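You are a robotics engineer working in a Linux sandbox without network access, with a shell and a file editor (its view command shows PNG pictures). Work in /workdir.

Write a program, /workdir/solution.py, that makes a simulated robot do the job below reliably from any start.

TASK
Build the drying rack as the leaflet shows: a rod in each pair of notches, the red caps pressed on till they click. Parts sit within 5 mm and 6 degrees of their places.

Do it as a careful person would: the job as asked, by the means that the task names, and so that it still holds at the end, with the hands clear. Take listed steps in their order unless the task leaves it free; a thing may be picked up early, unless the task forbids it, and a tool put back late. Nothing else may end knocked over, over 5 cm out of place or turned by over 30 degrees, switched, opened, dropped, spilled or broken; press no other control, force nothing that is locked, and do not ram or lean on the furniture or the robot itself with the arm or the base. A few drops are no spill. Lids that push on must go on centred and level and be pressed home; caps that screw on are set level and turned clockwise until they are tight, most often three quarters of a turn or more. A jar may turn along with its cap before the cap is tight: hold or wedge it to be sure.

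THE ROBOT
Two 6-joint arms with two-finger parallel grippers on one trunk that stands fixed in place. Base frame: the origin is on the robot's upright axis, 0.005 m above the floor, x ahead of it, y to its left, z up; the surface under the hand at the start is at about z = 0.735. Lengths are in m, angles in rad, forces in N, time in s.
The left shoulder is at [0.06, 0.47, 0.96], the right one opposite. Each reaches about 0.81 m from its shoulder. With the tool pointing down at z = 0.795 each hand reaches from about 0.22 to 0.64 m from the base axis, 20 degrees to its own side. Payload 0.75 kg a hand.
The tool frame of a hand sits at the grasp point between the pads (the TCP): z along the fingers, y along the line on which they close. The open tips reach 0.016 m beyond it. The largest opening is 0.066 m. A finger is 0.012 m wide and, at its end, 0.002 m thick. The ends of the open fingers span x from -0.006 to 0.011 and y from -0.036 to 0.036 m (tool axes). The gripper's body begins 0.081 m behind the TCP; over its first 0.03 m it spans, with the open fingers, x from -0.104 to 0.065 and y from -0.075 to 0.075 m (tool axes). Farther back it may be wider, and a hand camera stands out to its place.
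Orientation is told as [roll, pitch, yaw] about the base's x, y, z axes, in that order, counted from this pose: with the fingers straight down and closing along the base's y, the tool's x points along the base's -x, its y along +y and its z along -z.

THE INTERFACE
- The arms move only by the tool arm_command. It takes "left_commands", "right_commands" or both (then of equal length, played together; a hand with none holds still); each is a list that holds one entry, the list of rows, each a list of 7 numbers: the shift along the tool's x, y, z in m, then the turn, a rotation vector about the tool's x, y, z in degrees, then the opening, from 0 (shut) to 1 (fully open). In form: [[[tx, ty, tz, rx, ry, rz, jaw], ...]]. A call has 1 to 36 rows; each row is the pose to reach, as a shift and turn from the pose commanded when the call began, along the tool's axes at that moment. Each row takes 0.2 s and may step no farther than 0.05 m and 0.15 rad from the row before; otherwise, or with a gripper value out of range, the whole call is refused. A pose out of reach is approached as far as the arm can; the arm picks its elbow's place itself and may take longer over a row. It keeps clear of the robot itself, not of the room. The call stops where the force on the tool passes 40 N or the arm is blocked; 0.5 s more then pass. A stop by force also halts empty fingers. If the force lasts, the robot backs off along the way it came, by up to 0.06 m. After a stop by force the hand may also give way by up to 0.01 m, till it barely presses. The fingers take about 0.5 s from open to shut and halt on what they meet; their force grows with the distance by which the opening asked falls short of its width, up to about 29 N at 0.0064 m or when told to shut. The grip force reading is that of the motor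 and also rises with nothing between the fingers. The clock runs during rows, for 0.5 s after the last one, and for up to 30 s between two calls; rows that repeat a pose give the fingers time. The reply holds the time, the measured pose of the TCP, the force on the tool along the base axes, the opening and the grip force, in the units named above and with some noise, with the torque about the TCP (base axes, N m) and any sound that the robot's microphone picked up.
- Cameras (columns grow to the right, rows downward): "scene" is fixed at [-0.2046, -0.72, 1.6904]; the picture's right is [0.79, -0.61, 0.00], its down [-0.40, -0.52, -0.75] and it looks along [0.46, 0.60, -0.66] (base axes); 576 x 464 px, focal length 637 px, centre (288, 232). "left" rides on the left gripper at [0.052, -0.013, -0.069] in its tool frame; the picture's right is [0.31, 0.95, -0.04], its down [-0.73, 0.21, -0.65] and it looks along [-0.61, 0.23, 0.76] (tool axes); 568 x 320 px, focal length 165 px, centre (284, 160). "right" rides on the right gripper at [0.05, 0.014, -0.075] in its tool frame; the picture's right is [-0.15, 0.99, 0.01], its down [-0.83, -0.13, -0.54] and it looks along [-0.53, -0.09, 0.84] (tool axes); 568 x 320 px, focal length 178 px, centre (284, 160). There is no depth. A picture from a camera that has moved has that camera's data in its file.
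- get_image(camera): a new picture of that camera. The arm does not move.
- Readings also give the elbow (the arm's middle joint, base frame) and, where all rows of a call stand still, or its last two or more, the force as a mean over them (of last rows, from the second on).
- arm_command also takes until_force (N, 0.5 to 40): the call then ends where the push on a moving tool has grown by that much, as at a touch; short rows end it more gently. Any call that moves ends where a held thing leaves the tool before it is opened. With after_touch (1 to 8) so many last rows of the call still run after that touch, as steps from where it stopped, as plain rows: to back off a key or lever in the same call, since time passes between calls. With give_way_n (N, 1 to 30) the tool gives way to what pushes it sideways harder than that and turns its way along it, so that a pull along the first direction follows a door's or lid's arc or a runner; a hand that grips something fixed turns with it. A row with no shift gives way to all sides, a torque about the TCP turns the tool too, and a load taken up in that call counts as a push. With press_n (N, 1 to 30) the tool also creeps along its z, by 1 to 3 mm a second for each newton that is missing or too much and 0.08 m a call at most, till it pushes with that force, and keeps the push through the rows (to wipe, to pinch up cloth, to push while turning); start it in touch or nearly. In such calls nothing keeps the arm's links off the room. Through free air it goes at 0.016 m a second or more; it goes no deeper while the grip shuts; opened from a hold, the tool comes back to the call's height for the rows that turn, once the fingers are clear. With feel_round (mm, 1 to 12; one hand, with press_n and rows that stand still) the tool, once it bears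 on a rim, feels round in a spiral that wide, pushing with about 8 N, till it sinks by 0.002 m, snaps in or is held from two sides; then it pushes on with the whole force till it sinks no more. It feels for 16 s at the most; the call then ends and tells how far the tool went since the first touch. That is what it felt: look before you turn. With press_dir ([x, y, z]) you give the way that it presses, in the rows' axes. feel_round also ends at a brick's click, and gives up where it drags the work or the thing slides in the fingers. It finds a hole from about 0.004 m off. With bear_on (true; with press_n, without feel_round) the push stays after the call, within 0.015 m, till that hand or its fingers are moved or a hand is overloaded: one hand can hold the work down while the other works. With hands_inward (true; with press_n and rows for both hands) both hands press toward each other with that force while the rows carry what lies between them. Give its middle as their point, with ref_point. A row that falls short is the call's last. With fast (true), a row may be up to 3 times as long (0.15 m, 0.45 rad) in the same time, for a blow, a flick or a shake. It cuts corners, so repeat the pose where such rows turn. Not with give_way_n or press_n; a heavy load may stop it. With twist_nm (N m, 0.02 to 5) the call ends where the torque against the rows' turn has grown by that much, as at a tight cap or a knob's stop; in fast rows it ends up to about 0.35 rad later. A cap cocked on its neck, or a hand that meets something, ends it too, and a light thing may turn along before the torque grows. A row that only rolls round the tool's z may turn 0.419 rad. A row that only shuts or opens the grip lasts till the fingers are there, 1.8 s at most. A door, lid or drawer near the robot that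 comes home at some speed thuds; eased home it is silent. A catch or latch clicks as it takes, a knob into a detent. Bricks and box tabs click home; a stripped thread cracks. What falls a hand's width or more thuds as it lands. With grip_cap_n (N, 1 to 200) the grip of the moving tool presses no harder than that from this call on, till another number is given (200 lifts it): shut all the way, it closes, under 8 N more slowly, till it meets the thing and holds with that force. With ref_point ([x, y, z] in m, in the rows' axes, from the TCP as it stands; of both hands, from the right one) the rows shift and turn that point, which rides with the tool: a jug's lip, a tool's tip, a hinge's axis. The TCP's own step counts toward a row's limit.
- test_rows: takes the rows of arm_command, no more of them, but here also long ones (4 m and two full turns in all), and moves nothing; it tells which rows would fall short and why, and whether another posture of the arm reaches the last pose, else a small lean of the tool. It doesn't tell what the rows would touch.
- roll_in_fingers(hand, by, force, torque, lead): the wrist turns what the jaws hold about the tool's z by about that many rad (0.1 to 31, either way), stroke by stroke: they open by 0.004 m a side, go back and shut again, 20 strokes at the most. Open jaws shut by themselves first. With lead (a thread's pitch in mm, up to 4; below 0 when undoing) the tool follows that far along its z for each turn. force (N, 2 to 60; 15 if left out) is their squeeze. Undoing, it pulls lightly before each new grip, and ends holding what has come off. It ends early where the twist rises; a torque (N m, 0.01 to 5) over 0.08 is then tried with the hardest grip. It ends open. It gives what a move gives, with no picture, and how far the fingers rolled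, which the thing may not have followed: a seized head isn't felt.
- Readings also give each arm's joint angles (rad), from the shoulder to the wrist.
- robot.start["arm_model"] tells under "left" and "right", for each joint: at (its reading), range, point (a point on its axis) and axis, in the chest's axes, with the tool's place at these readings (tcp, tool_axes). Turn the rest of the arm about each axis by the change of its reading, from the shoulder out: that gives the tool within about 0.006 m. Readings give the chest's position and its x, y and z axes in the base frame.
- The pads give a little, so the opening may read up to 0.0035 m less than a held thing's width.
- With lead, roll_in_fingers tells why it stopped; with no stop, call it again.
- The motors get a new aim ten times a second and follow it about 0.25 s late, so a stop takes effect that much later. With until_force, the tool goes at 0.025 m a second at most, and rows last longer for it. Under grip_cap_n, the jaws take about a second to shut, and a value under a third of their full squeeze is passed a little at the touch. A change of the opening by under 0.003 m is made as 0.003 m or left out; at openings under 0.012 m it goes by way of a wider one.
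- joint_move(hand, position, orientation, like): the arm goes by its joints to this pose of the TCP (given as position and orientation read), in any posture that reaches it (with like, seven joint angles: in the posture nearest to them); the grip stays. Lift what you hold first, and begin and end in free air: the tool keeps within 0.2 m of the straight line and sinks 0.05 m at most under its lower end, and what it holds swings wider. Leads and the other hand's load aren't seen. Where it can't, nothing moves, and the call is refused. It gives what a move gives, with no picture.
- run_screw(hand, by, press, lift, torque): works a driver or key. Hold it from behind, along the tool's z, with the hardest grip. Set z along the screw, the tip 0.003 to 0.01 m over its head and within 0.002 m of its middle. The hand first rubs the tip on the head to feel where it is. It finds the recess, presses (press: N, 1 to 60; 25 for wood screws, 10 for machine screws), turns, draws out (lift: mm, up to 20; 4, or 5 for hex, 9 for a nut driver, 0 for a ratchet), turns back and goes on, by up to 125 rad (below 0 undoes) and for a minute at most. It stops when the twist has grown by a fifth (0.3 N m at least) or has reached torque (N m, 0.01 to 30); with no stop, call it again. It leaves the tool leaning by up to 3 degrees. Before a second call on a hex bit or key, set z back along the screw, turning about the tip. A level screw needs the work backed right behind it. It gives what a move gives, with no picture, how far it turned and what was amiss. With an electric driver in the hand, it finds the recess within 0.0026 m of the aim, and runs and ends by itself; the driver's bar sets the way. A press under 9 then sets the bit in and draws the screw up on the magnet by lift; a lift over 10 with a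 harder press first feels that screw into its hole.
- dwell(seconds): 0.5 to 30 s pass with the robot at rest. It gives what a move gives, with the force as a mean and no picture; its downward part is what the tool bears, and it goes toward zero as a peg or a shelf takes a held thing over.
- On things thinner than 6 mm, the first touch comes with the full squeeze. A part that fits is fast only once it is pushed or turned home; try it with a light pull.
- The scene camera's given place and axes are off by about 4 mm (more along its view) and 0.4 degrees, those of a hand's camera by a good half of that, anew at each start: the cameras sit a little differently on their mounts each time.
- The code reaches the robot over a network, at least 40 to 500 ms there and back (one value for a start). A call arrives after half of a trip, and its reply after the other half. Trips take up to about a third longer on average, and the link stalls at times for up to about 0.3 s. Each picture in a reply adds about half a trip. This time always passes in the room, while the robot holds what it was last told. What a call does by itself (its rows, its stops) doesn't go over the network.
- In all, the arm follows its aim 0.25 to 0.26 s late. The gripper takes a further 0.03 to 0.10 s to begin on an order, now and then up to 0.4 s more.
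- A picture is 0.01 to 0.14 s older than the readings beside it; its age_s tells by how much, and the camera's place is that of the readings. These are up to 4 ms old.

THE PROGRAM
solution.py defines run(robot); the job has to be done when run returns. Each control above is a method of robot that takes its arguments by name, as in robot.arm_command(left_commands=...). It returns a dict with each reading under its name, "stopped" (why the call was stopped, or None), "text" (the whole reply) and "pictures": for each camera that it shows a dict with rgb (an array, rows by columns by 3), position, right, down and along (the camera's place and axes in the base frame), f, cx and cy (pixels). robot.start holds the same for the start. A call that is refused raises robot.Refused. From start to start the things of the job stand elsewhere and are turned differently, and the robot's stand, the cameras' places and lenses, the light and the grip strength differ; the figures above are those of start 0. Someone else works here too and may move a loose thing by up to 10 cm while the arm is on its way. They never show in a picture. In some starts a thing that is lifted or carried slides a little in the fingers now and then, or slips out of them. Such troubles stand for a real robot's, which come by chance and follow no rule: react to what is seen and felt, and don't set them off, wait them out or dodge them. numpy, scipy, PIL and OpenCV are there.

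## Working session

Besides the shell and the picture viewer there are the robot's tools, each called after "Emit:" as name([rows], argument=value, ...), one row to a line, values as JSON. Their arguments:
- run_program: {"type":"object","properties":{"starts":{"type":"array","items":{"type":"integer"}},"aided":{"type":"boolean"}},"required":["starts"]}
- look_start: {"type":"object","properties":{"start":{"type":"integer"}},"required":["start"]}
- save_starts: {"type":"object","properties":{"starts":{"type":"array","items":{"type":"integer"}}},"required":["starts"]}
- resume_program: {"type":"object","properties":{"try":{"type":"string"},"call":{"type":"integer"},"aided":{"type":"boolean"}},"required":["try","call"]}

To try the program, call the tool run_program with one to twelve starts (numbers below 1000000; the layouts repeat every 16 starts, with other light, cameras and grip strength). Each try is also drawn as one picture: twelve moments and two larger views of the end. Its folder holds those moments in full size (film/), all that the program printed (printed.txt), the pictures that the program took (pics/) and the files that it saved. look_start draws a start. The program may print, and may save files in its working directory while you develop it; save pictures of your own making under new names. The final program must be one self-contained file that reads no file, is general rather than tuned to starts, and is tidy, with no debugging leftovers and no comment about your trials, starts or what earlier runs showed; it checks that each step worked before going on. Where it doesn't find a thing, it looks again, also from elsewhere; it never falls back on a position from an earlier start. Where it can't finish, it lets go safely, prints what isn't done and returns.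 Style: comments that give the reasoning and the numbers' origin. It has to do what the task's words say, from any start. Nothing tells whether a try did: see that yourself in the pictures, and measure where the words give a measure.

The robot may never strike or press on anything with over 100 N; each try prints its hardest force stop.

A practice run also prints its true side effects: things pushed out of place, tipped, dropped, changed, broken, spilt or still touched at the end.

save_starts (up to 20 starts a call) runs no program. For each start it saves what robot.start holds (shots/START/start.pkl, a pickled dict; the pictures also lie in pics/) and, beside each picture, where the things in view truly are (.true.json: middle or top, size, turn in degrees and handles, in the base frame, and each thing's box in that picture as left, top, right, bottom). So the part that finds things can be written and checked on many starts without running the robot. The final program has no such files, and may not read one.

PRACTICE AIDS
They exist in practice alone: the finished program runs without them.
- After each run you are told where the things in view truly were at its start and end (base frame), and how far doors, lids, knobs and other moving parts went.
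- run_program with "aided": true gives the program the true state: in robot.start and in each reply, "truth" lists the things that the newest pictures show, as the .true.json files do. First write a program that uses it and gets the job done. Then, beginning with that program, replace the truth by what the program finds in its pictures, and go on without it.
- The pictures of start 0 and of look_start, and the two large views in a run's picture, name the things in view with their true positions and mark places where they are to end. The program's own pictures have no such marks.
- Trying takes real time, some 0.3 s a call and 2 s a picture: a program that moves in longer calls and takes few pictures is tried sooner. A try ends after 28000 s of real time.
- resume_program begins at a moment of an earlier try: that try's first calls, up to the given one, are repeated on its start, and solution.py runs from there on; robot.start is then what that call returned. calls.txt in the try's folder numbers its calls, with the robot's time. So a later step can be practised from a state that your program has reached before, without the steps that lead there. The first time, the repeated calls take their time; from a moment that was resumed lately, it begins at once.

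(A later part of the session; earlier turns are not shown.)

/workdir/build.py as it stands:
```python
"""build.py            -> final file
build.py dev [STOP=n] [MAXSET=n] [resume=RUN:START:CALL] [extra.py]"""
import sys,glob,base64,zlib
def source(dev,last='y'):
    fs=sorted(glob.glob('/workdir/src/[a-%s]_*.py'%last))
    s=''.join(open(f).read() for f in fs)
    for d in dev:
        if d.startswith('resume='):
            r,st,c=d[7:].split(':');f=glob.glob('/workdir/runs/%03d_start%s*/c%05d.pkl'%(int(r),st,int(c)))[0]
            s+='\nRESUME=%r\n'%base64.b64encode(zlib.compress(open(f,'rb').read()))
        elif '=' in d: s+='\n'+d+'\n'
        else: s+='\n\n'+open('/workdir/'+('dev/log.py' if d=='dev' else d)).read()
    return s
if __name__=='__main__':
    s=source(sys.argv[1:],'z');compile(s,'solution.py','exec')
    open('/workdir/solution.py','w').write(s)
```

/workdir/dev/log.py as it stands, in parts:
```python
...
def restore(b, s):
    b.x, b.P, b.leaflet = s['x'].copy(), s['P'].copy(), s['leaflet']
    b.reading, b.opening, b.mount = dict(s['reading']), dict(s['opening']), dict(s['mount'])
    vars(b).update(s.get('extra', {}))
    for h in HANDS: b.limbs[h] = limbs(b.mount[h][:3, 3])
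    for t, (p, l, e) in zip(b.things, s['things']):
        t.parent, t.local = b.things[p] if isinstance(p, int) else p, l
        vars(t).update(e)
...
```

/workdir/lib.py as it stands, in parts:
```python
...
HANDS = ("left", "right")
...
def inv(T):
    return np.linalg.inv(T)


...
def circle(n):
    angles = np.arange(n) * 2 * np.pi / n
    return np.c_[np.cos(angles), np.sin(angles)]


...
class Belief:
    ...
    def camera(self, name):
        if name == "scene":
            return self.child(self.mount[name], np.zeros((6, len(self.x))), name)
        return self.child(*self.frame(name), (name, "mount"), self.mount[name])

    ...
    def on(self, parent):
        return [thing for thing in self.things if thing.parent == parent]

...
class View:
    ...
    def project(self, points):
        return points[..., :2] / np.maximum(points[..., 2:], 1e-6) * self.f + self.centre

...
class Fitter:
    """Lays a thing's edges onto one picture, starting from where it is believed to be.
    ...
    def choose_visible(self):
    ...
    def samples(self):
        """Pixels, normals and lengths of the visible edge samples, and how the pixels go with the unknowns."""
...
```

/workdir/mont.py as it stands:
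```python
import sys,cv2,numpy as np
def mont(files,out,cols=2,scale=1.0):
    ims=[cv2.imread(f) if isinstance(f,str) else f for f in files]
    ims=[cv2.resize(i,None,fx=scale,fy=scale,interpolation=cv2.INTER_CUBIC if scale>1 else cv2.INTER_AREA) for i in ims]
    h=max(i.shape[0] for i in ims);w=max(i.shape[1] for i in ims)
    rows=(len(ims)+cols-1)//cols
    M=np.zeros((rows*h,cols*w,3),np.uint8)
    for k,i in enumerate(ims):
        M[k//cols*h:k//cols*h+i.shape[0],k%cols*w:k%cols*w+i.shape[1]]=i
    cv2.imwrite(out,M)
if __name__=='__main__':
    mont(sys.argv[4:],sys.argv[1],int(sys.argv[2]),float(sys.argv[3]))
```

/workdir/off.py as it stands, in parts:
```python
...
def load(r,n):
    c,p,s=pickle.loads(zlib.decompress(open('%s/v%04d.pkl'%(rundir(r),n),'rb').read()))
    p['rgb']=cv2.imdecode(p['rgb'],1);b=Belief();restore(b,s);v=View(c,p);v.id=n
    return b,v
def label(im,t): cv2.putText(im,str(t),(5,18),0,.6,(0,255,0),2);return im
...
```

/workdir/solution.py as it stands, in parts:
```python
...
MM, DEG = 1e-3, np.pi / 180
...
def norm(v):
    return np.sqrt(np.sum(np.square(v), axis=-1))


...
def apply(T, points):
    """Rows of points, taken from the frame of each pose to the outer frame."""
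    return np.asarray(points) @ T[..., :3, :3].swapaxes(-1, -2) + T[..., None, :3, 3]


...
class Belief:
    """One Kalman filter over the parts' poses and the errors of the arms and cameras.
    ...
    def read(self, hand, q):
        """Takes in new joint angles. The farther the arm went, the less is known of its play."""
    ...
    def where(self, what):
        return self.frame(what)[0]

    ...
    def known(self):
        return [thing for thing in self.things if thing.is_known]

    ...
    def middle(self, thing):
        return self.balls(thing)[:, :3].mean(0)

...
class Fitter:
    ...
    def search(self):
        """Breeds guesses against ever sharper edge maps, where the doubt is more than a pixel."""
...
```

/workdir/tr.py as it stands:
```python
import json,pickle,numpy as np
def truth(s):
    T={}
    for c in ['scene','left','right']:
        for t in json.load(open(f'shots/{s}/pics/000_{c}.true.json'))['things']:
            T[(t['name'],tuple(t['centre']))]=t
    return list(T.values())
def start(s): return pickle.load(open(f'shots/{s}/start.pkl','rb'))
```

View /workdir/tmp/a.png

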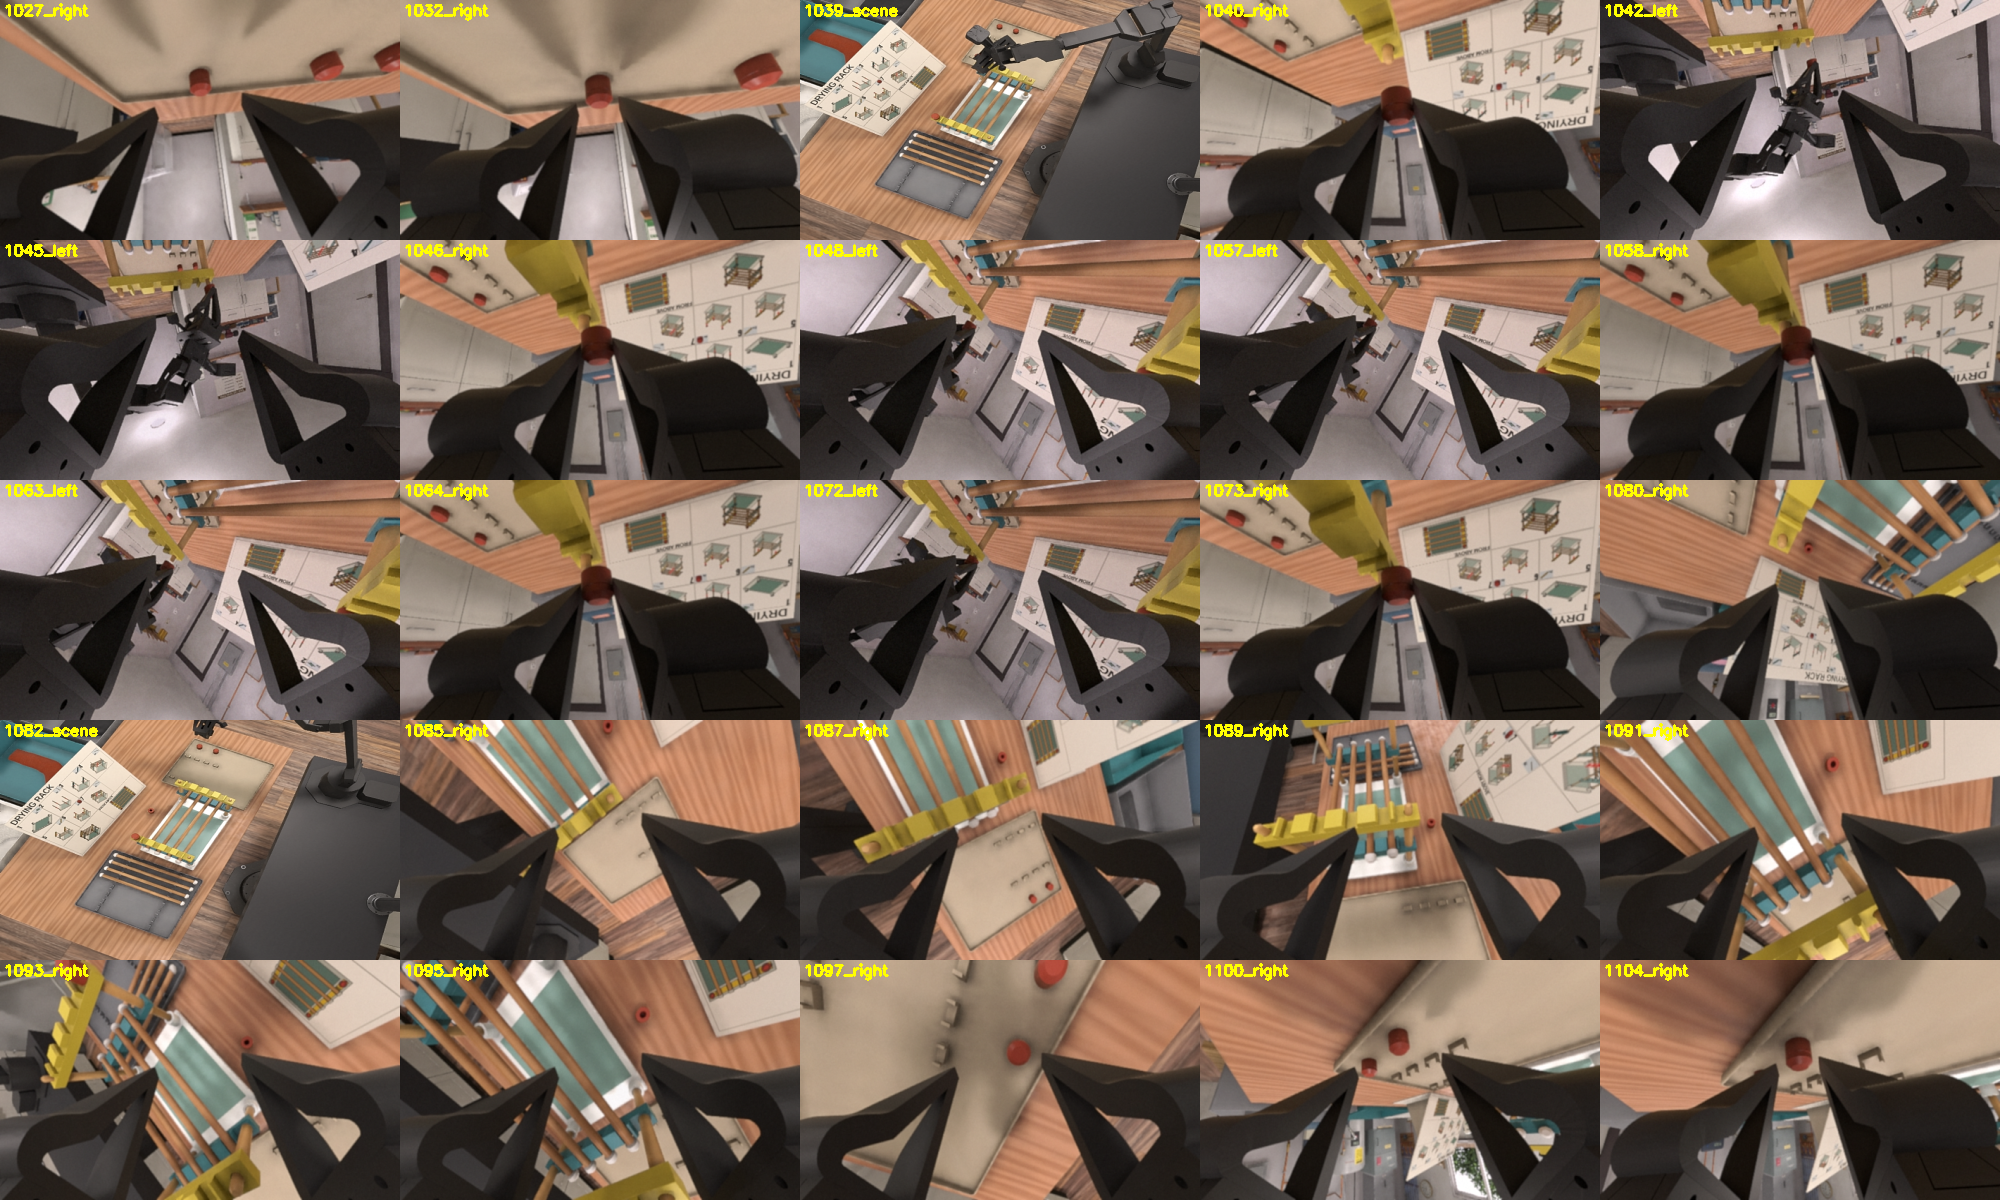

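```bash
cd /workdir && python - <<'EOF'
import cv2,numpy as np
d='runs/043_start227/pics/'
def t(n,x,y,h=50):
    im=cv2.imread(d+n+'.png');im=(255*(im/255.)**0.65).astype(np.uint8)
    c=cv2.resize(im[y-h:y+h,x-h:x+h],(500,500),interpolation=cv2.INTER_CUBIC);cv2.putText(c,n,(3,18),0,.6,(0,255,255),2);return c
cv2.imwrite('tmp/a.png',np.vstack([np.hstack([t('%d_right'%n,278,120) for n in (1046,1058,1064,1073)]),np.hstack([t('%d_left'%n,240,112,30) for n in (1048,1057,1063,1072)])]))
EOF
cat src/h_*.py
```

```text
# ---------------------------------------------------------------- where the parts go

class Seat:
    """The place of one part, told by the points at which it rests on the parts before it.

    mates: pairs of a seat and a point (mm) of its part. ledges: the heights (mm) above the end position at
    which the part can catch on its way down. leeway: how far (mm) to the side it may be and still go in.
    force: the push (N) that takes it home.
    """

    def __init__(self, kind, mates=(), ledges=(0,), leeway=3.5, force=2.5):
        self.kind, self.mates, self.force = kind, mates, force
        self.ledges, self.leeway = np.array(ledges) * MM, leeway * MM
        self.rest = 0.0055 if kind == "cap" and ledges[0] else 0  # a cap is only started on its pin, and pressed later
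        self.part, self.setbacks = None, 0
        self.checks = 0  # how often the part was found to be home
        self.clicks = 0  # how many had been heard before it came

    @property
    def bearers(self):
        return [seat.part for seat, _ in self.mates]

    @property
    def hover(self):
        return self.ledges[0] + 0.03

    def points(self, belief, lift=0.0):
        """Where the part meets its bearers when it is so far above the end. Posts guide it along their own axes."""
        guided = min(lift, self.ledges[0])
        return np.array([apply(belief.where(seat.part), [np.array(point) * MM * belief.scale + guided * EZ])[0]
                         for seat, point in self.mates]) + (lift - guided) * EZ

    def pose(self, belief, lift=0.0, like=None):
        """The part's pose there. Of the orientations that are as good, the one nearest to like."""
        points = self.points(belief, lift)
        span = points[-1] - points[0]
        if like is not None and len(points) == 2:
            span = span * np.sign(span @ like[:, 2 if self.kind == "rod" else 0] + 1e-9)
        R = np.eye(3) if len(points) == 1 else axes_along(span, EZ) if self.kind == "rod" else axes_along(EZ, span)
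        if like is not None and SHAPES[self.kind].is_round:
            R = swing(like[:, 2], R[:, 2]) @ like
        return pose(points.mean(0), R)

    def misfit(self, belief, part):
        """How high a part is at each bearer, how far to the side of its way at the most, and how much it is turned."""
        T = belief.where(part)
        lift = T[2, 3] - self.pose(belief)[2, 3]
        wanted, points = self.pose(belief, lift, T[:3, :3]), self.points(belief, lift)
        off = apply(T @ inv(wanted), points) - points
        return lift + off[:, 2], norm(off[:, :2]).max(), norm(gap(wanted, T)[3:])

    def holds_home(self, belief, part):
        """The task allows 5 mm and 6 degrees; the rest is left for what the pictures get wrong."""
        heights, aside, turn = self.misfit(belief, part)
        return -5 * MM < heights.min() and heights.max() < 3 * MM and aside < 3.6 * MM and turn < 5 * DEG


def rack(belief):
    """The seats, in the leaflet's steps. Within a step the far ones come first, so that nothing is reached over."""
    base = Seat("base")
    base.part = belief.base
    ends = [[Seat("post", [(base, (x, y, SOCKET_FLOOR))], [SOCKET_TOP - SOCKET_FLOOR], 2, 9)
             for y in (-SOCKET_Y, SOCKET_Y)] for x in (-SOCKET_X, SOCKET_X)]
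    posts = ends[0] + ends[1]
    teal = [Seat("teal rail", [(post, (0, 0, COLLAR)) for post in pair],
                 [POST_LENGTH - COLLAR, SHOULDER_HEIGHT - COLLAR], 2.4, 5) for pair in ends]
    yellow = [Seat("yellow rail", [(post, (0, 0, SHOULDER_HEIGHT)) for post in pair],
                   [POST_LENGTH - SHOULDER_HEIGHT], 2.4, 5) for pair in ends]
    caps = [Seat("cap", [(post, (0, 0, SHOULDER_HEIGHT + BAR))], [POST_LENGTH - SHOULDER_HEIGHT - BAR], 2.2, 9)
            for post in posts]
    lower, upper = ([Seat("rod", [(rail, (x, 0, BAR + 6)) for rail in rails], [TOOTH - BAR], 2.4, 3) for x in NOTCHES]
                    for rails in (teal, yellow))
    return [posts, teal, lower, yellow, caps, upper]
```

View /workdir/tmp/a.png

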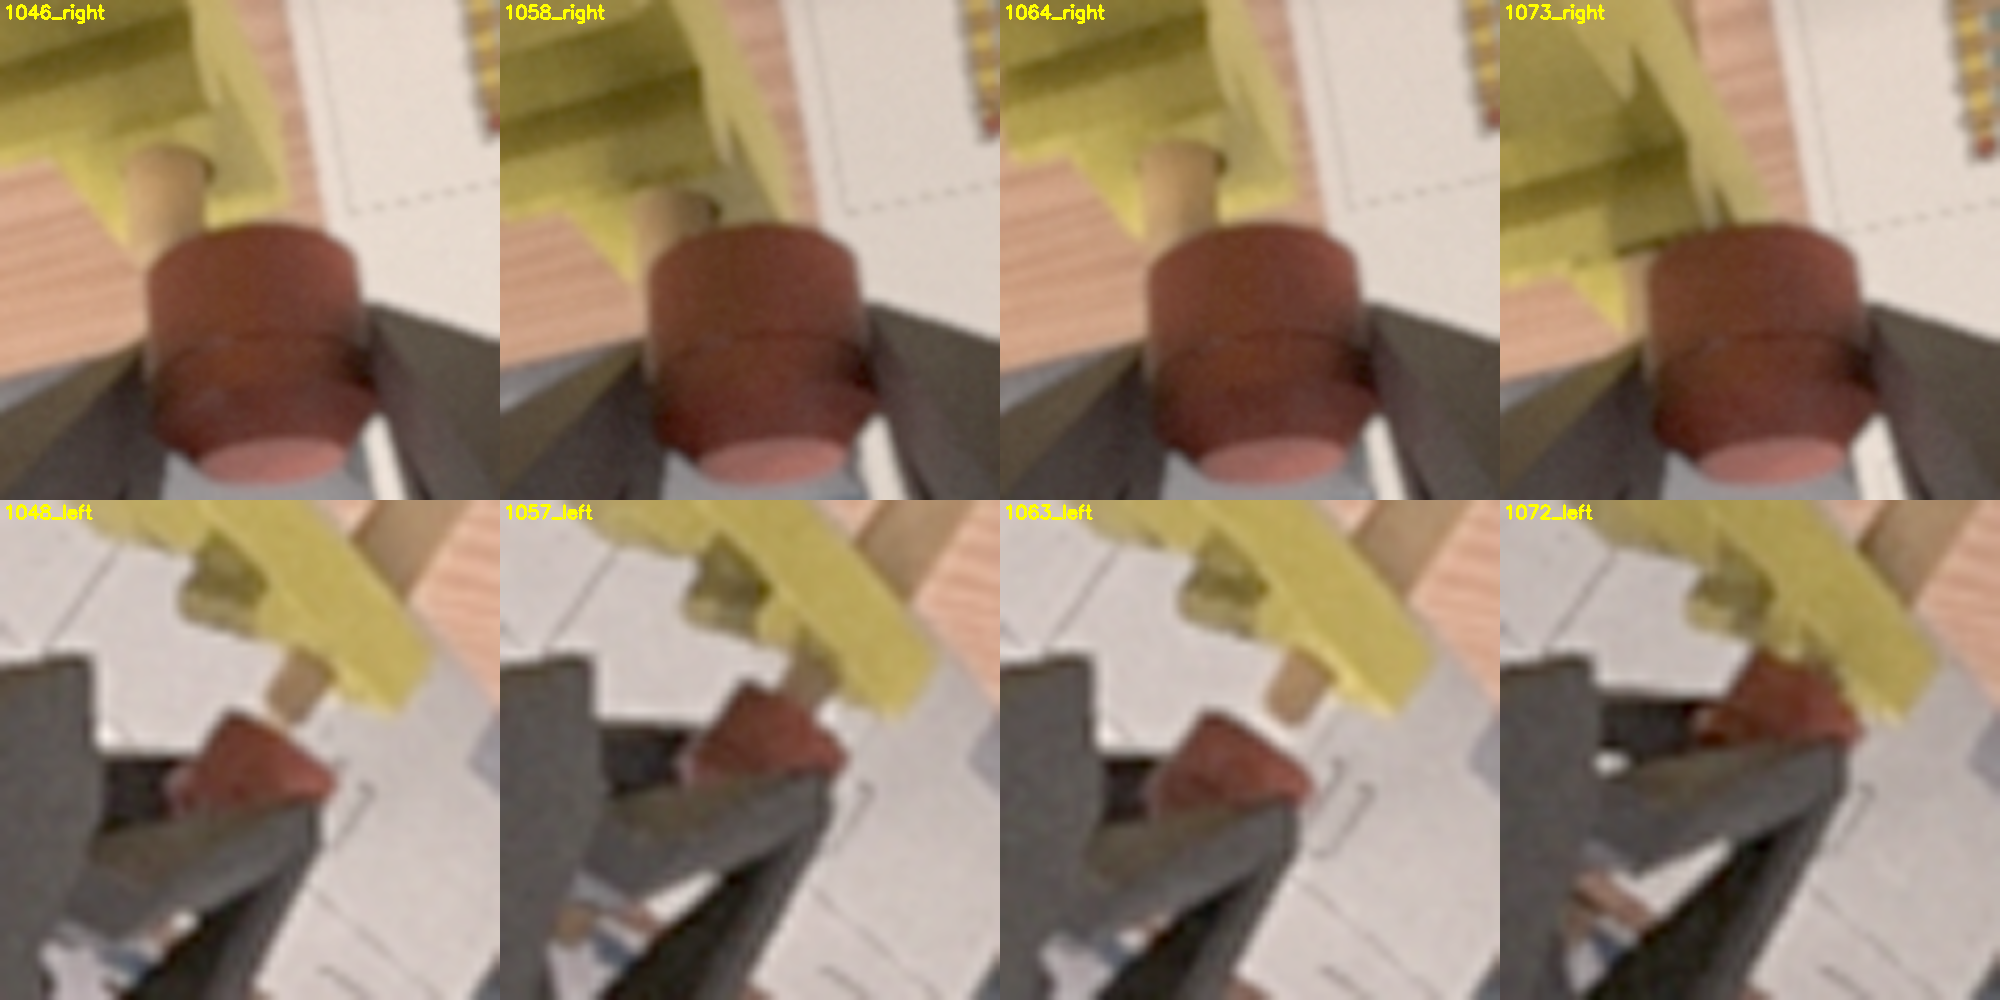

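```bash
cd /workdir && sed -n '/^class Belief/,/def arm_solids/p' src/d_*.py | head -190; python build.py dev STOP=16
```

```text
class Belief:
    """One Kalman filter over the parts' poses and the errors of the arms and cameras.

    The readings are off by degrees, the fits have some 0.4 mm of play. But nearly all of the error
    stays the same through a run (joint zeros, sag, mounts), so every picture helps to take it out.
    """

    PLAY = spread(0.6, 0.18)  # what is left after that, and changes with the posture

    def __init__(self):
        self.things = [Thing(kind) for kind, count in KIT.items() for _ in range(count)]
        self.base = self.things[0]
        # The spreads are those that the task tells for sizes, stand, cameras and readings.
        prior = {"scale": [0.04], "table": [0.008], "scene": spread((4, 4, 8), 0.4)}
        for hand in HANDS:
            prior[hand, "zero"] = np.array([1.3, 1.3, 1.5, 2, 2, 2]) * DEG
            prior[hand, "sag"] = np.array([0, 1, 1.5, 3, 3, 0]) * DEG  # per metre of lever
            prior[hand, "stand"] = np.full(3, 3.5 * MM)
            prior[hand, "mount"] = spread(2.5, 0.3)
            prior[hand, "play"] = self.PLAY
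        prior.update({thing: np.zeros(6) for thing in self.things})
        ends = np.cumsum([len(v) for v in prior.values()])
        self.slot = {name: slice(end - len(v), end) for (name, v), end in zip(prior.items(), ends)}
        self.prior = np.concatenate(list(prior.values()))
        self.x, self.P = np.zeros(ends[-1]), np.diag(self.prior ** 2)
        self.reading = {}  # each arm's joint angles
        self.opening = {}  # of each hand
        self.mount = {}    # each camera's given pose: on its tool, or in the room
        self.limbs = {}
        self.bound_for = {hand: [] for hand in HANDS}  # postures that the other arm has to leave room for
        self.leaflet = np.zeros((0, 18, 4))

    def __getitem__(self, name):
        return self.x[self.slot[name]]

    @property
    def scale(self):
        return np.exp(self["scale"][0])

    @property
    def table(self):
        return 0.738 + self["table"][0]

    def sag(self, hand, q):
        """True less read joint angles, near this posture."""
        return self[hand, "zero"] + self[hand, "sag"] * jacobian(hand, q)[2]

    def links(self, hand, q):
        return shifted(np.array(forward(hand, q)), self[hand, "stand"])

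    def posture_for(self, hand, T):
        return inverse(hand, shifted(T, -self[hand, "stand"]))

    def posture(self, hand):
        return self.reading[hand] + self.sag(hand, self.reading[hand])

    def reading_for(self, hand, T):
        """What the joints will read when the tool truly is at T."""
        q = self.posture_for(hand, T @ inv(nudge(self[hand, "play"])))
        return q - self.sag(hand, q - self[hand, "zero"])

    def read(self, hand, q):
        """Takes in new joint angles. The farther the arm went, the less is known of its play."""
        keep = np.exp(-norm(q - self.reading.get(hand, q)) / 0.4)
        s = self.slot[hand, "play"]
        self.x[s] *= keep
        self.P[s] *= keep
        self.P[:, s] *= keep
        self.P[s, s] += np.diag((1 - keep ** 2) * self.PLAY ** 2)
        self.reading[hand] = q

    def frame(self, what):
        """The pose of the table, a tool or a thing, and how it shifts and turns with the state."""
        J = np.zeros((6, len(self.x)))
        if what == "table":
            J[2, self.slot["table"]] = 1
            return pose(self.table * EZ), J
        if what in HANDS:
            q = self.posture(what)
            joints = jacobian(what, q)
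            J[:, self.slot[what, "zero"]], J[:, self.slot[what, "sag"]] = joints, joints * joints[2]
            J[:3, self.slot[what, "stand"]] = np.eye(3)
            return self.child(self.links(what, q)[2], J, (what, "play"))
        return self.child(*self.frame(what.parent), what, what.local)

    def child(self, T, J, name, local=np.eye(4)):
        C = T @ local @ nudge(self[name])
        J = carried(J, C[:3, 3] - T[:3, 3])
        J[:, self.slot[name]] = both(C[:3, :3])
        return C, J

    def camera(self, name):
        if name == "scene":
            return self.child(self.mount[name], np.zeros((6, len(self.x))), name)
        return self.child(*self.frame(name), (name, "mount"), self.mount[name])

    def where(self, what):
        return self.frame(what)[0]

    def relative(self, camera, thing):
        """A thing's pose before a camera, and how that (in its own axes) and its size go with the state."""
        (C, Jc), (T, J) = self.camera(camera), self.frame(thing)
        G = both(T[:3, :3].T) @ (J - carried(Jc, T[:3, 3] - C[:3, 3]))
        return inv(C) @ T, np.r_[G, np.eye(1, len(self.x), self.slot["scale"].start)]

    def learn(self, G, S, information, pull):
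        """The Kalman update, from the normal equations of a fit whose unknowns had the covariance S."""
        PG = self.P @ G.T
        gain = PG @ inv(np.eye(len(G)) + information @ S)
        self.P = self.P - gain @ information @ PG.T
        self.P = (self.P + self.P.T) / 2
        self.shift(gain @ pull)

    def shift(self, change):
        self.x = self.x + change
        for thing in self.known():
            thing.local = thing.local @ nudge(self[thing])
            self.x[self.slot[thing]] = 0

    def put(self, thing, parent, T, sigma, frame=None):
        """Starts afresh with a thing: it is at T, give or take sigma, and goes with the parent."""
        s = self.slot[thing]
        self.P[s] = self.P[:, s] = 0
        thing.parent, thing.local = parent, inv(self.where(parent)) @ T
        self.doubt(thing, sigma, frame)

    def doubt(self, thing, sigma, frame=None):
        """The thing may have moved by sigma along and about a frame's axes; without one, about its own middle."""
        T, frame = self.where(thing), pose(self.middle(thing)) if frame is None else frame
        A = both(T[:3, :3].T) @ carried(both(frame[:3, :3]) * sigma, T[:3, 3] - frame[:3, 3])
        A[5] *= not thing.shape.is_round  # a spin that can't be seen is left alone
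        self.P[self.slot[thing], self.slot[thing]] += A @ A.T

    def unsettle(self, thing, times=1.0):
        """Allows for the small moves that go unnoticed: a slide between the pads, a nudge on the table."""
        if thing.parent in HANDS:
            self.doubt(thing, times * spread((3, 0.3, 2), (0.3, 3, 0.3)), self.where(thing.parent))
        elif thing is self.base:
            self.doubt(thing, times * spread((2, 2, 0), (0, 0, 0.5)))
        else:
            self.doubt(thing, times * spread((1.5, 1.5, 1), 0.8))

    def loosen(self, hand):
        """Under a changed load the slack in an arm's gears falls differently."""
        s = self.slot[hand, "play"]
        self.P[s, s] += np.diag(spread(1.5, 0.4) ** 2)

    def uncertainty(self, a, b, point):
        """Covariance of the offset between two things, where they meet."""
        Ja, Jb = (carried(J, point - T[:3, 3])[:3] for T, J in (self.frame(a), self.frame(b)))
        return (Ja - Jb) @ self.P @ (Ja - Jb).T

    def known(self):
        return [thing for thing in self.things if thing.is_known]

    def missing(self, kind):
        return [thing for thing in self.on(None) if thing.kind == kind]

    def on(self, parent):
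        return [thing for thing in self.things if thing.parent == parent]

    def balls(self, thing, T=None):
        balls = thing.shape.balls * self.scale
        return np.c_[apply(self.where(thing) if T is None else T, balls[:, :3]), balls[:, 3]]

    def middle(self, thing):
        return self.balls(thing)[:, :3].mean(0)

    def berth(self, thing, T=None):
        """A level frame at the middle of a lying part, with x along it."""
        T = self.where(thing) if T is None else T
        return pose(self.balls(thing, T)[:, :3].mean(0), axes_along(EZ, T[:3, 2 * thing.shape.is_round] + 1e-3 * EX))

    def borders(self):
        """The table's edges aren't known, but there is table between the places where things lie or have lain."""
        corners = []
        for thing in self.things:
            berth = self.berth(thing) if thing.parent == "table" else thing.origin
            if berth is not None:
                x, y = thing.shape.length / 2, thing.shape.width / 2
                corners += list(apply(berth, list(itertools.product((-x, x), (-y, y), (0,))))[:, :2])
        return ConvexHull(corners).equations

    def landmarks(self, thing, T=None):
        """Some points along the top of a thing, for a camera to aim at."""
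        balls = self.balls(thing, T)
        balls = balls[np.linspace(0, len(balls) - 1, 12).astype(int)]
        return balls[:, :3] + balls[:, 3:] * EZ

    def arm_solids(self, hand, grow, q=None, camera=True):
```

Emit:
run_program(starts=[225,227])

```text
start 225: the program ran to its end; ended at 1631 s after 1043 calls; force stops 0; side effects: none; picture: runs/044_start225/film.png
truly, at the start (base frame, m): drying rack base middle [0.519, 0.03, 0.761], turned -104.0 degrees; wooden rack post middle [0.581, -0.275, 0.759], turned -176.0 degrees; wooden rack post middle [0.544, -0.278, 0.759], turned -176.0 degrees; wooden rack post middle [0.507, -0.281, 0.759], turned -176.0 degrees; wooden rack post middle [0.468, -0.268, 0.759], turned 4.0 degrees; teal notched rail middle [0.389, -0.277, 0.755], turned -174.0 degrees; teal notched rail middle [0.348, -0.29, 0.755], turned -178.0 degrees; wooden drying rod middle [0.418, 0.445, 0.758], turned 95.0 degrees; wooden drying rod middle [0.421, 0.414, 0.758], turned -85.0 degrees; wooden drying rod middle [0.423, 0.383, 0.758], turned -85.0 degrees; wooden drying rod middle [0.426, 0.351, 0.758], turned -85.0 degrees; yellow notched rail middle [0.428, -0.284, 0.755], turned 4.0 degrees; yellow notched rail middle [0.301, -0.306, 0.755], turned 3.0 degrees; wooden drying rod middle [0.428, 0.32, 0.758], turned -85.0 degrees; wooden drying rod middle [0.431, 0.289, 0.758], turned -85.0 degrees; wooden drying rod middle [0.433, 0.257, 0.758], turned -85.0 degrees
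truly, at the end (base frame, m): drying rack base middle [0.519, 0.03, 0.761], turned -104.0 degrees; wooden rack post middle [0.412, -0.069, 0.852], turned 93.0 degrees; wooden rack post middle [0.471, 0.169, 0.852], turned 36.0 degrees; wooden rack post middle [0.567, -0.108, 0.852], turned 82.0 degrees; wooden rack post middle [0.627, 0.13, 0.852], turned 93.0 degrees; teal notched rail middle [0.49, -0.089, 0.855], turned 76.0 degrees; teal notched rail middle [0.549, 0.149, 0.855], turned -104.0 degrees; wooden drying rod middle [0.571, 0.017, 0.864], turned 166.0 degrees; wooden drying rod middle [0.537, 0.025, 0.864], turned -14.0 degrees; wooden drying rod middle [0.502, 0.032, 0.864], turned 166.0 degrees; wooden drying rod middle [0.468, 0.042, 0.864], turned 166.0 degrees; yellow notched rail middle [0.489, -0.088, 0.933], turned -104.0 degrees; yellow notched rail middle [0.549, 0.15, 0.933], turned -104.0 degrees; wooden drying rod middle [0.428, 0.32, 0.758], turned -85.0 degrees; wooden drying rod middle [0.431, 0.289, 0.758], turned -85.0 degrees; wooden drying rod middle [0.433, 0.257, 0.758], turned -85.0 degrees
Not done: 4 of the 8 rods.
done 16
calls 1043 t 1630.6 wall 2155 cpu 256 pics 310 MB 551

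start 227: the program ran to its end; ended at 1815 s after 1090 calls; force stops 0; side effects: none; picture: runs/044_start227/film.png
truly, at the start (base frame, m): drying rack base middle [0.481, -0.098, 0.772], turned -97.0 degrees; wooden rack post middle [0.631, -0.426, 0.769], turned 174.0 degrees; wooden rack post middle [0.591, -0.422, 0.769], turned 174.0 degrees; wooden rack post middle [0.551, -0.417, 0.769], turned 174.0 degrees; wooden rack post middle [0.511, -0.413, 0.769], turned 174.0 degrees; teal notched rail middle [0.467, -0.405, 0.765], turned 174.0 degrees; teal notched rail middle [0.424, -0.4, 0.765], turned -6.0 degrees; wooden drying rod middle [0.536, 0.343, 0.768], turned 86.0 degrees; wooden drying rod middle [0.534, 0.309, 0.768], turned -94.0 degrees; wooden drying rod middle [0.532, 0.275, 0.768], turned -94.0 degrees; wooden drying rod middle [0.529, 0.241, 0.768], turned -94.0 degrees; yellow notched rail middle [0.337, -0.403, 0.765], turned 178.0 degrees; yellow notched rail middle [0.38, -0.404, 0.765], turned -4.0 degrees; wooden drying rod middle [0.527, 0.208, 0.768], turned -94.0 degrees; wooden drying rod middle [0.525, 0.174, 0.768], turned -94.0 degrees; wooden drying rod middle [0.522, 0.14, 0.768], turned -94.0 degrees
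truly, at the end (base frame, m): drying rack base middle [0.481, -0.098, 0.772], turned -97.0 degrees; wooden rack post middle [0.379, -0.218, 0.87], turned 108.0 degrees; wooden rack post middle [0.551, -0.239, 0.87], turned -43.0 degrees; teal notched rail middle [0.466, -0.229, 0.873], turned -97.0 degrees; teal notched rail middle [0.498, 0.033, 0.873], turned -97.0 degrees; wooden drying rod middle [0.538, -0.104, 0.882], turned -7.0 degrees; wooden drying rod middle [0.5, -0.101, 0.882], turned 173.0 degrees; wooden drying rod middle [0.463, -0.096, 0.882], turned 173.0 degrees; wooden drying rod middle [0.425, -0.091, 0.882], turned 173.0 degrees; yellow notched rail middle [0.498, 0.034, 0.958], turned -97.0 degrees; yellow notched rail middle [0.466, -0.229, 0.958], turned -97.0 degrees; wooden drying rod middle [0.527, 0.208, 0.768], turned -94.0 degrees; wooden drying rod middle [0.525, 0.174, 0.768], turned -94.0 degrees; wooden drying rod middle [0.522, 0.14, 0.768], turned -94.0 degrees; wooden drying rod middle [0.52, 0.106, 0.768], turned -94.0 degrees; red post cap middle [0.379, -0.218, 0.972], turned 0.0 degrees
Setback: the right arm stopped: stopped in row 1 (right hand): the held thing left the tool; the commanded pose is now the measured one
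Not done: 4 of the 8 rods.
done 16
calls 1090 t 1814.2 wall 2374 cpu 281 pics 318 MB 587
```

```bash
cd /workdir && cp tmp/final_042.py solution.py && cat > t_pin.py <<'EOF'
from off import *
import re
rows=[]
for d in sorted(glob.glob('runs/03[12368]_*')+glob.glob('runs/044*')):
    if not glob.glob(d+'/v0*.pkl'): continue
    cur=None;o=[]
    for l in open(d+'/log.txt'):
        m=re.search(r'SEAT (\d+) (\w+)',l)
        if m: seat=int(m[1]);cur=None
        if 'recheck' in l or 'TAKE' in l or 'PRESS' in l: cur=None
        m=re.search(r'FIT (\w+) cap(\d+)',l)
        if m: cur=dict(hand=m[1],cap=int(m[2]),views=[],n=0);o.append(cur)
        m=re.search(r'see v(\d+) (\w+)(.*)',l)
        if m and cur: cur['views'].append((int(m[1]),m[2],m[3]))
        if 'measured' in l and cur: cur['n']+=1
    s=''
    for c in o:
        ds=[]
        for n,cam,txt in c['views'][2:]:
            cc,p,st=pickle.loads(zlib.decompress(open('%s/v%04d.pkl'%(d,n),'rb').read()));b=Belief();restore(b,st)
            cap=b.middle(b.things[c['cap']])
            pins=np.array([apply(b.where(t),[(0,0,.184*b.scale)])[0] for t in b.known() if t.kind=='post'])
            holes=np.concatenate([apply(b.where(t),np.array([(-82,0,14),(82,0,14)])*MM*b.scale) for t in b.known() if t.kind=='yellow rail'])
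            pin=pins[norm(pins-cap).argmin()];hole=holes[norm(holes-cap).argmin()]
            if norm((pin-cap)[:2])<.015: ds.append(norm((pin-hole)[:2])/MM)
        if ds: s+=' %.1f/%d@%d'%(max(ds),c['n']//2,c['views'][0][0]);rows.append((max(ds),c['n']//2))
    print(d[5:],s)
r=np.array(rows);print(len(r),np.percentile(r[:,0],[50,90,99]))
for lo,hi in ((0,1),(1,1.5),(1.5,2),(2,3),(3,99)):
    k=(r[:,0]>=lo)&(r[:,0]<hi);print(lo,hi,k.sum(),(r[k,1]>1).mean())
EOF
OMP_NUM_THREADS=1 timeout 550 python t_pin.py; sed -n '/^class Fitter/,/^def bars/p' src/e_*.py | head -150
```

```text
033_start202 
033_start203  0.7/1@241 0.9/1@260 1.4/1@273 1.1/1@287
033_start205  2.0/1@252 0.5/1@270 1.0/1@291 4.4/3@318
033_start206  0.7/1@251 0.8/1@263 0.8/1@275 0.9/1@287
036_start202  1.9/1@295 3.3/1@320 0.3/1@334 0.7/1@346
036_start207  0.5/1@237 0.3/1@249 0.7/1@264 0.7/1@277
036_start208  1.1/1@244 3.0/1@268 0.9/1@283 1.7/1@304
036_start209  0.4/1@266 0.7/1@278 1.9/1@296 1.5/1@308
038_start214  0.5/1@244 0.6/1@257 0.4/1@270 1.1/1@282
044_start225  0.9/1@252 1.8/1@264 1.2/1@287 2.7/1@301
044_start227  0.3/1@256 8.4/4@268 1.8/1@297 0.9/1@309
40 [0.89 2.75 6.85]
0 1 23 0.0
1 1.5 6 0.0
1.5 2 6 0.0
2 3 2 0.0
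3 99 3 0.6666666666666666
class Fitter:
    """Lays a thing's edges onto one picture, starting from where it is believed to be.

    The unknowns are its pose (6) and size, a shift of the picture (2) and a swelling of round flanks.
    The last three, and a little of the others, stand for what shading and blur do to all edges alike.
    """

    SLACK = np.r_[spread(0.12, 0.04), 0.002, 0.15, 0.15, 0.5]

    def __init__(self, belief, view, thing):
        self.belief, self.view, self.thing = belief, view, thing
        self.T, G = belief.relative(view.camera, thing)
        self.G = np.pad(G, ((0, 3), (0, 0)))
        self.S = self.G @ belief.P @ self.G.T + np.diag(self.SLACK ** 2)
        self.u = np.zeros(10)

    def model(self):
        T, size = self.T @ nudge(self.u[:6]), self.belief.scale * np.exp(self.u[6])
        return T, size, inv(T)[:3, 3] / size

    def choose_visible(self):
        belief, shape = self.belief, self.thing.shape
        T, size, eye = self.model()
        points = shape.outline(eye)[0]
        framed = self.view.shows(apply(T, points * size))
        if framed.sum() < 8:
            return False
        facing = ~hidden(placed(shape.solids, pose(), 1, -0.2 * MM), eye, points)
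        seen = np.flatnonzero(framed & facing)
        # What stands in front has moved by its share of the correction found so far.
        kept, belief.x = belief.x, belief.x + belief.P @ self.G.T @ np.linalg.solve(self.S, self.u)
        C = belief.camera(self.view.camera)[0]
        rays = apply(C @ T, points[seen] * size) - C[:3, 3]
        lost = hidden(belief.screens(self.view.camera, [self.thing]), C[:3, 3], C[:3, 3] + rays)
        # An outline doesn't show against a part of the same paint.
        alike = [other for other in belief.known() if other is not self.thing and other.shape.paint == shape.paint]
        lost |= hidden(belief.solids(alike), C[:3, 3], C[:3, 3] + 4 * rays)
        belief.x, self.seen = kept, seen[~lost]
        self.paints, self.telling = shape.paints[self.seen], shape.telling[self.seen]
        self.share = self.telling.sum() / max(1, shape.telling[facing].sum())
        return len(self.seen) >= 8

    def samples(self):
        """Pixels, normals and lengths of the visible edge samples, and how the pixels go with the unknowns."""
        T, size, eye = self.model()
        points, outward = (a[self.seen] for a in self.thing.shape.outline(eye))
        points, steps = points * size, self.thing.shape.edges[self.seen, 3:6] * size
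        ahead = apply(T, points)
        depth = ahead[:, 2, None, None]
        D = self.view.f / depth * (T[:2, :3] - ahead[:, :2, None] / depth * T[2, :3])
        step, swell = (D @ steps[..., None])[..., 0], unit((D @ outward[..., None])[..., 0])
        J = np.concatenate([D, np.cross(points[:, None], D), D @ points[..., None],
                            np.tile(np.eye(2), (len(D), 1, 1)), swell[..., None]], -1)
        uv = self.view.project(ahead) + J[..., 7:] @ self.u[7:]
        return uv, unit(step[:, ::-1] * (-1, 1)), norm(step), J

    def search(self):
        """Breeds guesses against ever sharper edge maps, where the doubt is more than a pixel."""
        uv, normal, length, J = self.samples()
        weight = length.clip(0, 4) * self.telling
        pick = DICE.choice(len(uv), 200, p=weight / weight.sum())
        root = np.linalg.cholesky(self.S)
        uv, J, layer = uv[pick], J[pick] @ root, np.rint(heading(normal[pick].T) * 8 / np.pi).astype(int) % 8
        doubt = np.sqrt(np.square(J).sum((1, 2)).mean())
        if doubt < 1.3:
            return
        guesses = DICE.normal(size=(2500, 10)) * np.linspace(0, 2.6, 2500)[:, None] ** 0.5
        for blur in [b for b in (4, 4, 2, 2, 1, 1) if b < 0.5 * doubt or b == 1]:
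            x, y = self.view.pixels(uv + np.tensordot(guesses, J, (1, 2)))
            paint = 0.3 + 0.7 * self.view.near_paint[self.paints[pick], y, x]
            score = (self.view.ridges(blur)[layer, y, x] * paint).mean(1) - 0.002 * norm(guesses) ** 2
            best = guesses[np.argsort(-score)[:40]]
            a, b, c = best[DICE.integers(40, size=(3, 1000))]
            guesses = a + 0.6 * DICE.random((1000, 1)) * (b - c) + DICE.normal(size=a.shape) * 0.5 * blur / doubt
            guesses[:40] = best
        self.u = root @ best[0]

    def run(self):
        """The fit, or None if the thing isn't in sight. Of its edges, share are in sight and support there."""
        if not self.choose_visible():
            return None
        self.search()
        if self.u.any() and not self.choose_visible():
            return None
        for reach in (4, 4, 3, 3, 2, 2, 2):
            uv, normal, length, J = self.samples()
            J = np.einsum("ni,nij->nj", normal, J)
            offset, worth = self.view.edges_near(uv, normal, reach, self.paints)
            weight = (length / 3).clip(0, 1) * worth / (1 + (4 * offset / reach) ** 2) ** 1.5
            weight *= 1 / 0.45 ** 2 / (1 + weight.sum() / 100)  # 0.45 px each, and neighbours err together
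            information, pull = J.T @ (weight[:, None] * J), J.T @ (weight * (offset + J @ self.u))
            self.u = self.S @ np.linalg.solve(np.eye(10) + information @ self.S, pull)
        there, length = worth * np.exp(-offset ** 4), length.clip(1e-3, 5)
        support = np.average(there, weights=length * self.telling)
        weakest = min(np.average(there, weights=length * (self.telling == sort)) for sort in set(self.telling))
        surprise = self.u @ np.linalg.solve(self.S, self.u)
        return Fit(support - 0.003 * max(0, surprise - 12), weakest, length.sum(), self.share,
                   self.belief.where(self.thing) @ nudge(self.u[:6]), (self.G, self.S, information, pull))


def bars(belief, view, kind, count):
```

```bash
cd /workdir && for a in "044_start227 268 280" "033_start205 318 328"; do set -- $a; sed -n "/see v$2 /,/see v$3 /p" runs/$1/log.txt | grep -v "step\|travel" | cut -c13-135; echo; done; cat > t_ov.py <<'EOF'
from off import *
T=[]
for r,ns in (('44:227',(269,270,271,272,273)),('33:205',(319,320,321,322,323)),('36:202',(321,322,323,324,325))):
    for n in ns:
        b0,v=load(r,n);b,_=load(r,n+1)
        for h in HANDS: b.read(h,b0.reading[h])
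        cap=(b.on('left')+b.on('right'))[0]
        post=min((t for t in b.known() if t.kind=='post'),key=lambda t:norm((b.middle(t)-b.middle(cap))[:2]))
        rail=min((t for t in b.known() if t.kind=='yellow rail'),key=lambda t:norm((b.middle(t)-b.middle(cap))[:2]))
        z=4;im=cv2.resize(v.rgb[:,:,::-1],None,fx=z,fy=z,interpolation=cv2.INTER_CUBIC)
        for t,col in ((post,(255,0,0)),(rail,(0,120,0)),(cap,(255,255,255))):
            f=Fitter(b,v,t)
            if f.choose_visible():
                for u in (f.samples()[0]+.5)*z-.5: cv2.circle(im,(int(round(u[0])),int(round(u[1]))),1,col,-1)
        u=(v.project(apply(inv(b.camera(v.camera)[0])@b.where(post),[(0,0,.184*b.scale)]))[0]*z).astype(int)
        im=np.pad(im,((400,400),(400,400),(0,0)));u=u.clip(-150,(568*4+150,320*4+150))+400
        T.append(label(im[u[1]-200:u[1]+200,u[0]-200:u[0]+200].copy(),'%d %s'%(n,v.camera)))
cv2.imwrite('tmp/a.png',np.vstack([np.hstack(T[i:i+5]) for i in (0,5,10)]))
EOF
OMP_NUM_THREADS=1 python t_ov.py
```

```text
   see v268 scene  base0 0.91/855(0.8,0.0) yell3 0.72/241(1.4,0.1)
   see v269 right  yell3 0.71/420(0.8,0.4) post18 0.48/181(0.6,1.6) cap8 0.74/186(1.5,1.8)
   see v270 left  base0 0.68/46(0.4,0.1) yell3 0.74/549(0.6,0.3) post18 0.51/61(1.6,0.5) cap8 0.95/31(0.6,0.1)
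   measured cap8 h [42.7] aside 6.7 turn 1.8 sd [0.7 0.5 0.6] at[ 0 -1 14] z[-0.  -0.6 -0.8] x[-0.   0.8 -0.6]
   see v271 left  base0 0.71/48(0.1,0.0) yell3 0.75/544(0.1,0.1) post18 0.62/55(0.2,0.1) cap8 0.81/29(0.2,0.1)
   see v272 right  yell3 0.70/532(0.1,0.1) post18 0.20/198(0.1,0.0) cap8 0.81/185(0.2,0.5)
   measured cap8 h [17.8] aside 0.2 turn 0.7 sd [0.5 0.4 0.5] at[ 0 -1 15] z[-0.  -0.6 -0.8] x[-0.   0.8 -0.6]
   see v273 left  base0 0.72/48(0.5,0.0) yell3 0.73/544(0.7,0.0) post18 0.76/31(0.5,0.0) cap8 0.80/30(0.4,0.2)
   see v274 right  yell3 0.61/566(0.6,0.1) post18 0.31/181(0.6,0.1) cap8 0.78/185(0.5,0.2)
   measured cap8 h [11.3] aside 0.4 turn 0.6 sd [0.5 0.9 0.6] at[ 0 -1 15] z[-0.  -0.6 -0.8] x[-0.   0.8 -0.6]
   see v275 left  base0 0.70/45(0.3,0.1) yell3 0.74/544(0.4,0.1) post18 0.67/49(0.4,0.1) cap8 0.82/29(0.4,0.1)
   see v276 right  yell3 0.66/563(0.6,0.1) post18 0.43/203(0.6,0.1) cap8 0.81/185(0.3,0.2)
   see v277 left  base0 0.85/347(0.8,0.1) yell3 0.71/362(1.1,0.2) post18 0.52/164(0.8,0.8) cap8 0.72/21(1.4,0.2)
   see v278 left  yell3 0.73/453(0.9,0.2) post18 0.56/145(2.2,0.2) cap8 0.52/24(1.1,0.2)
   measured cap8 h [16.5] aside 3.7 turn 0.5 sd [0.4 0.7 0.4] at[ 0 -1 15] z[-0.  -0.6 -0.8] x[-0.   0.8 -0.6]
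   see v279 left  yell3 0.73/449(0.5,0.1) post18 0.61/139(0.8,0.4)
   see v280 right  yell3 0.65/553(0.6,0.0) post18 0.47/98(1.7,0.4) cap8 0.77/180(0.2,0.1)

   see v318 scene  base0 0.80/505(0.2,0.1) yell4 0.70/317(0.3,0.1)
   see v319 right  yell4 0.86/536(0.5,0.1) post20 0.41/85(0.5,0.1) cap7 0.82/110(0.6,1.0)
   see v320 left  base0 0.80/543(0.6,0.1) yell4 0.66/777(0.3,0.1) post20 0.60/79(2.4,1.7) cap7 0.89/115(0.5,0.3)
   see v321 left  base0 0.68/570(1.2,0.2) yell4 0.72/330(0.8,0.2) post20 0.58/176(0.3,0.4) cap7 0.80/48(0.9,0.2)
   measured cap7 h [46.5] aside 4.1 turn 0.6 sd [0.5 0.6 0.7] at[ 0  0 14] z[ 0.8 -0.  -0.6] x[-0.6 -0.  -0.8]
   see v322 left  base0 0.72/567(0.1,0.0) yell4 0.70/334(0.1,0.1) post20 0.60/176(0.2,0.1) cap7 0.74/58(0.4,0.3)
   see v323 right  base0 0.74/91(0.3,0.2) yell4 0.79/387(0.3,0.1) post20 0.50/61(0.7,0.2) cap7 0.77/113(0.3,0.4)
   measured cap7 h [17.5] aside 1.2 turn 0.1 sd [0.5 0.4 0.4] at[ 1  0 14] z[ 0.8 -0.  -0.6] x[-0.6 -0.  -0.8]
   see v324 left  base0 0.72/569(0.4,0.1) yell4 0.70/332(0.6,0.1) post20 0.61/158(0.2,0.3) cap7 0.67/55(1.2,0.7)
   see v325 right  base0 0.73/95(0.5,0.2) yell4 0.79/313(0.8,0.1) post20 0.66/57(0.7,0.7) cap7 0.72/117(0.3,0.5)
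   measured cap7 h [11.3] aside 3.5 turn 0.8 sd [0.6 0.5 0.4] at[ 0  0 14] z[ 0.8 -0.  -0.6] x[-0.6 -0.  -0.8]
   see v326 left  base0 0.72/568(0.2,0.0) yell4 0.67/332(0.3,0.1) post20 0.58/159(0.3,0.1) cap7 0.75/56(0.4,0.4)
   see v327 right  base0 0.75/91(0.3,0.1) yell4 0.87/367(0.2,0.1) post20 0.51/61(0.5,0.2) cap7 0.79/117(0.6,0.1)
   see v328 left  base0 0.78/486(1.0,0.1) yell4 0.70/517(0.4,0.2) post20 0.54/48(1.1,0.2) cap7 0.79/51(1.0,0.2)
```

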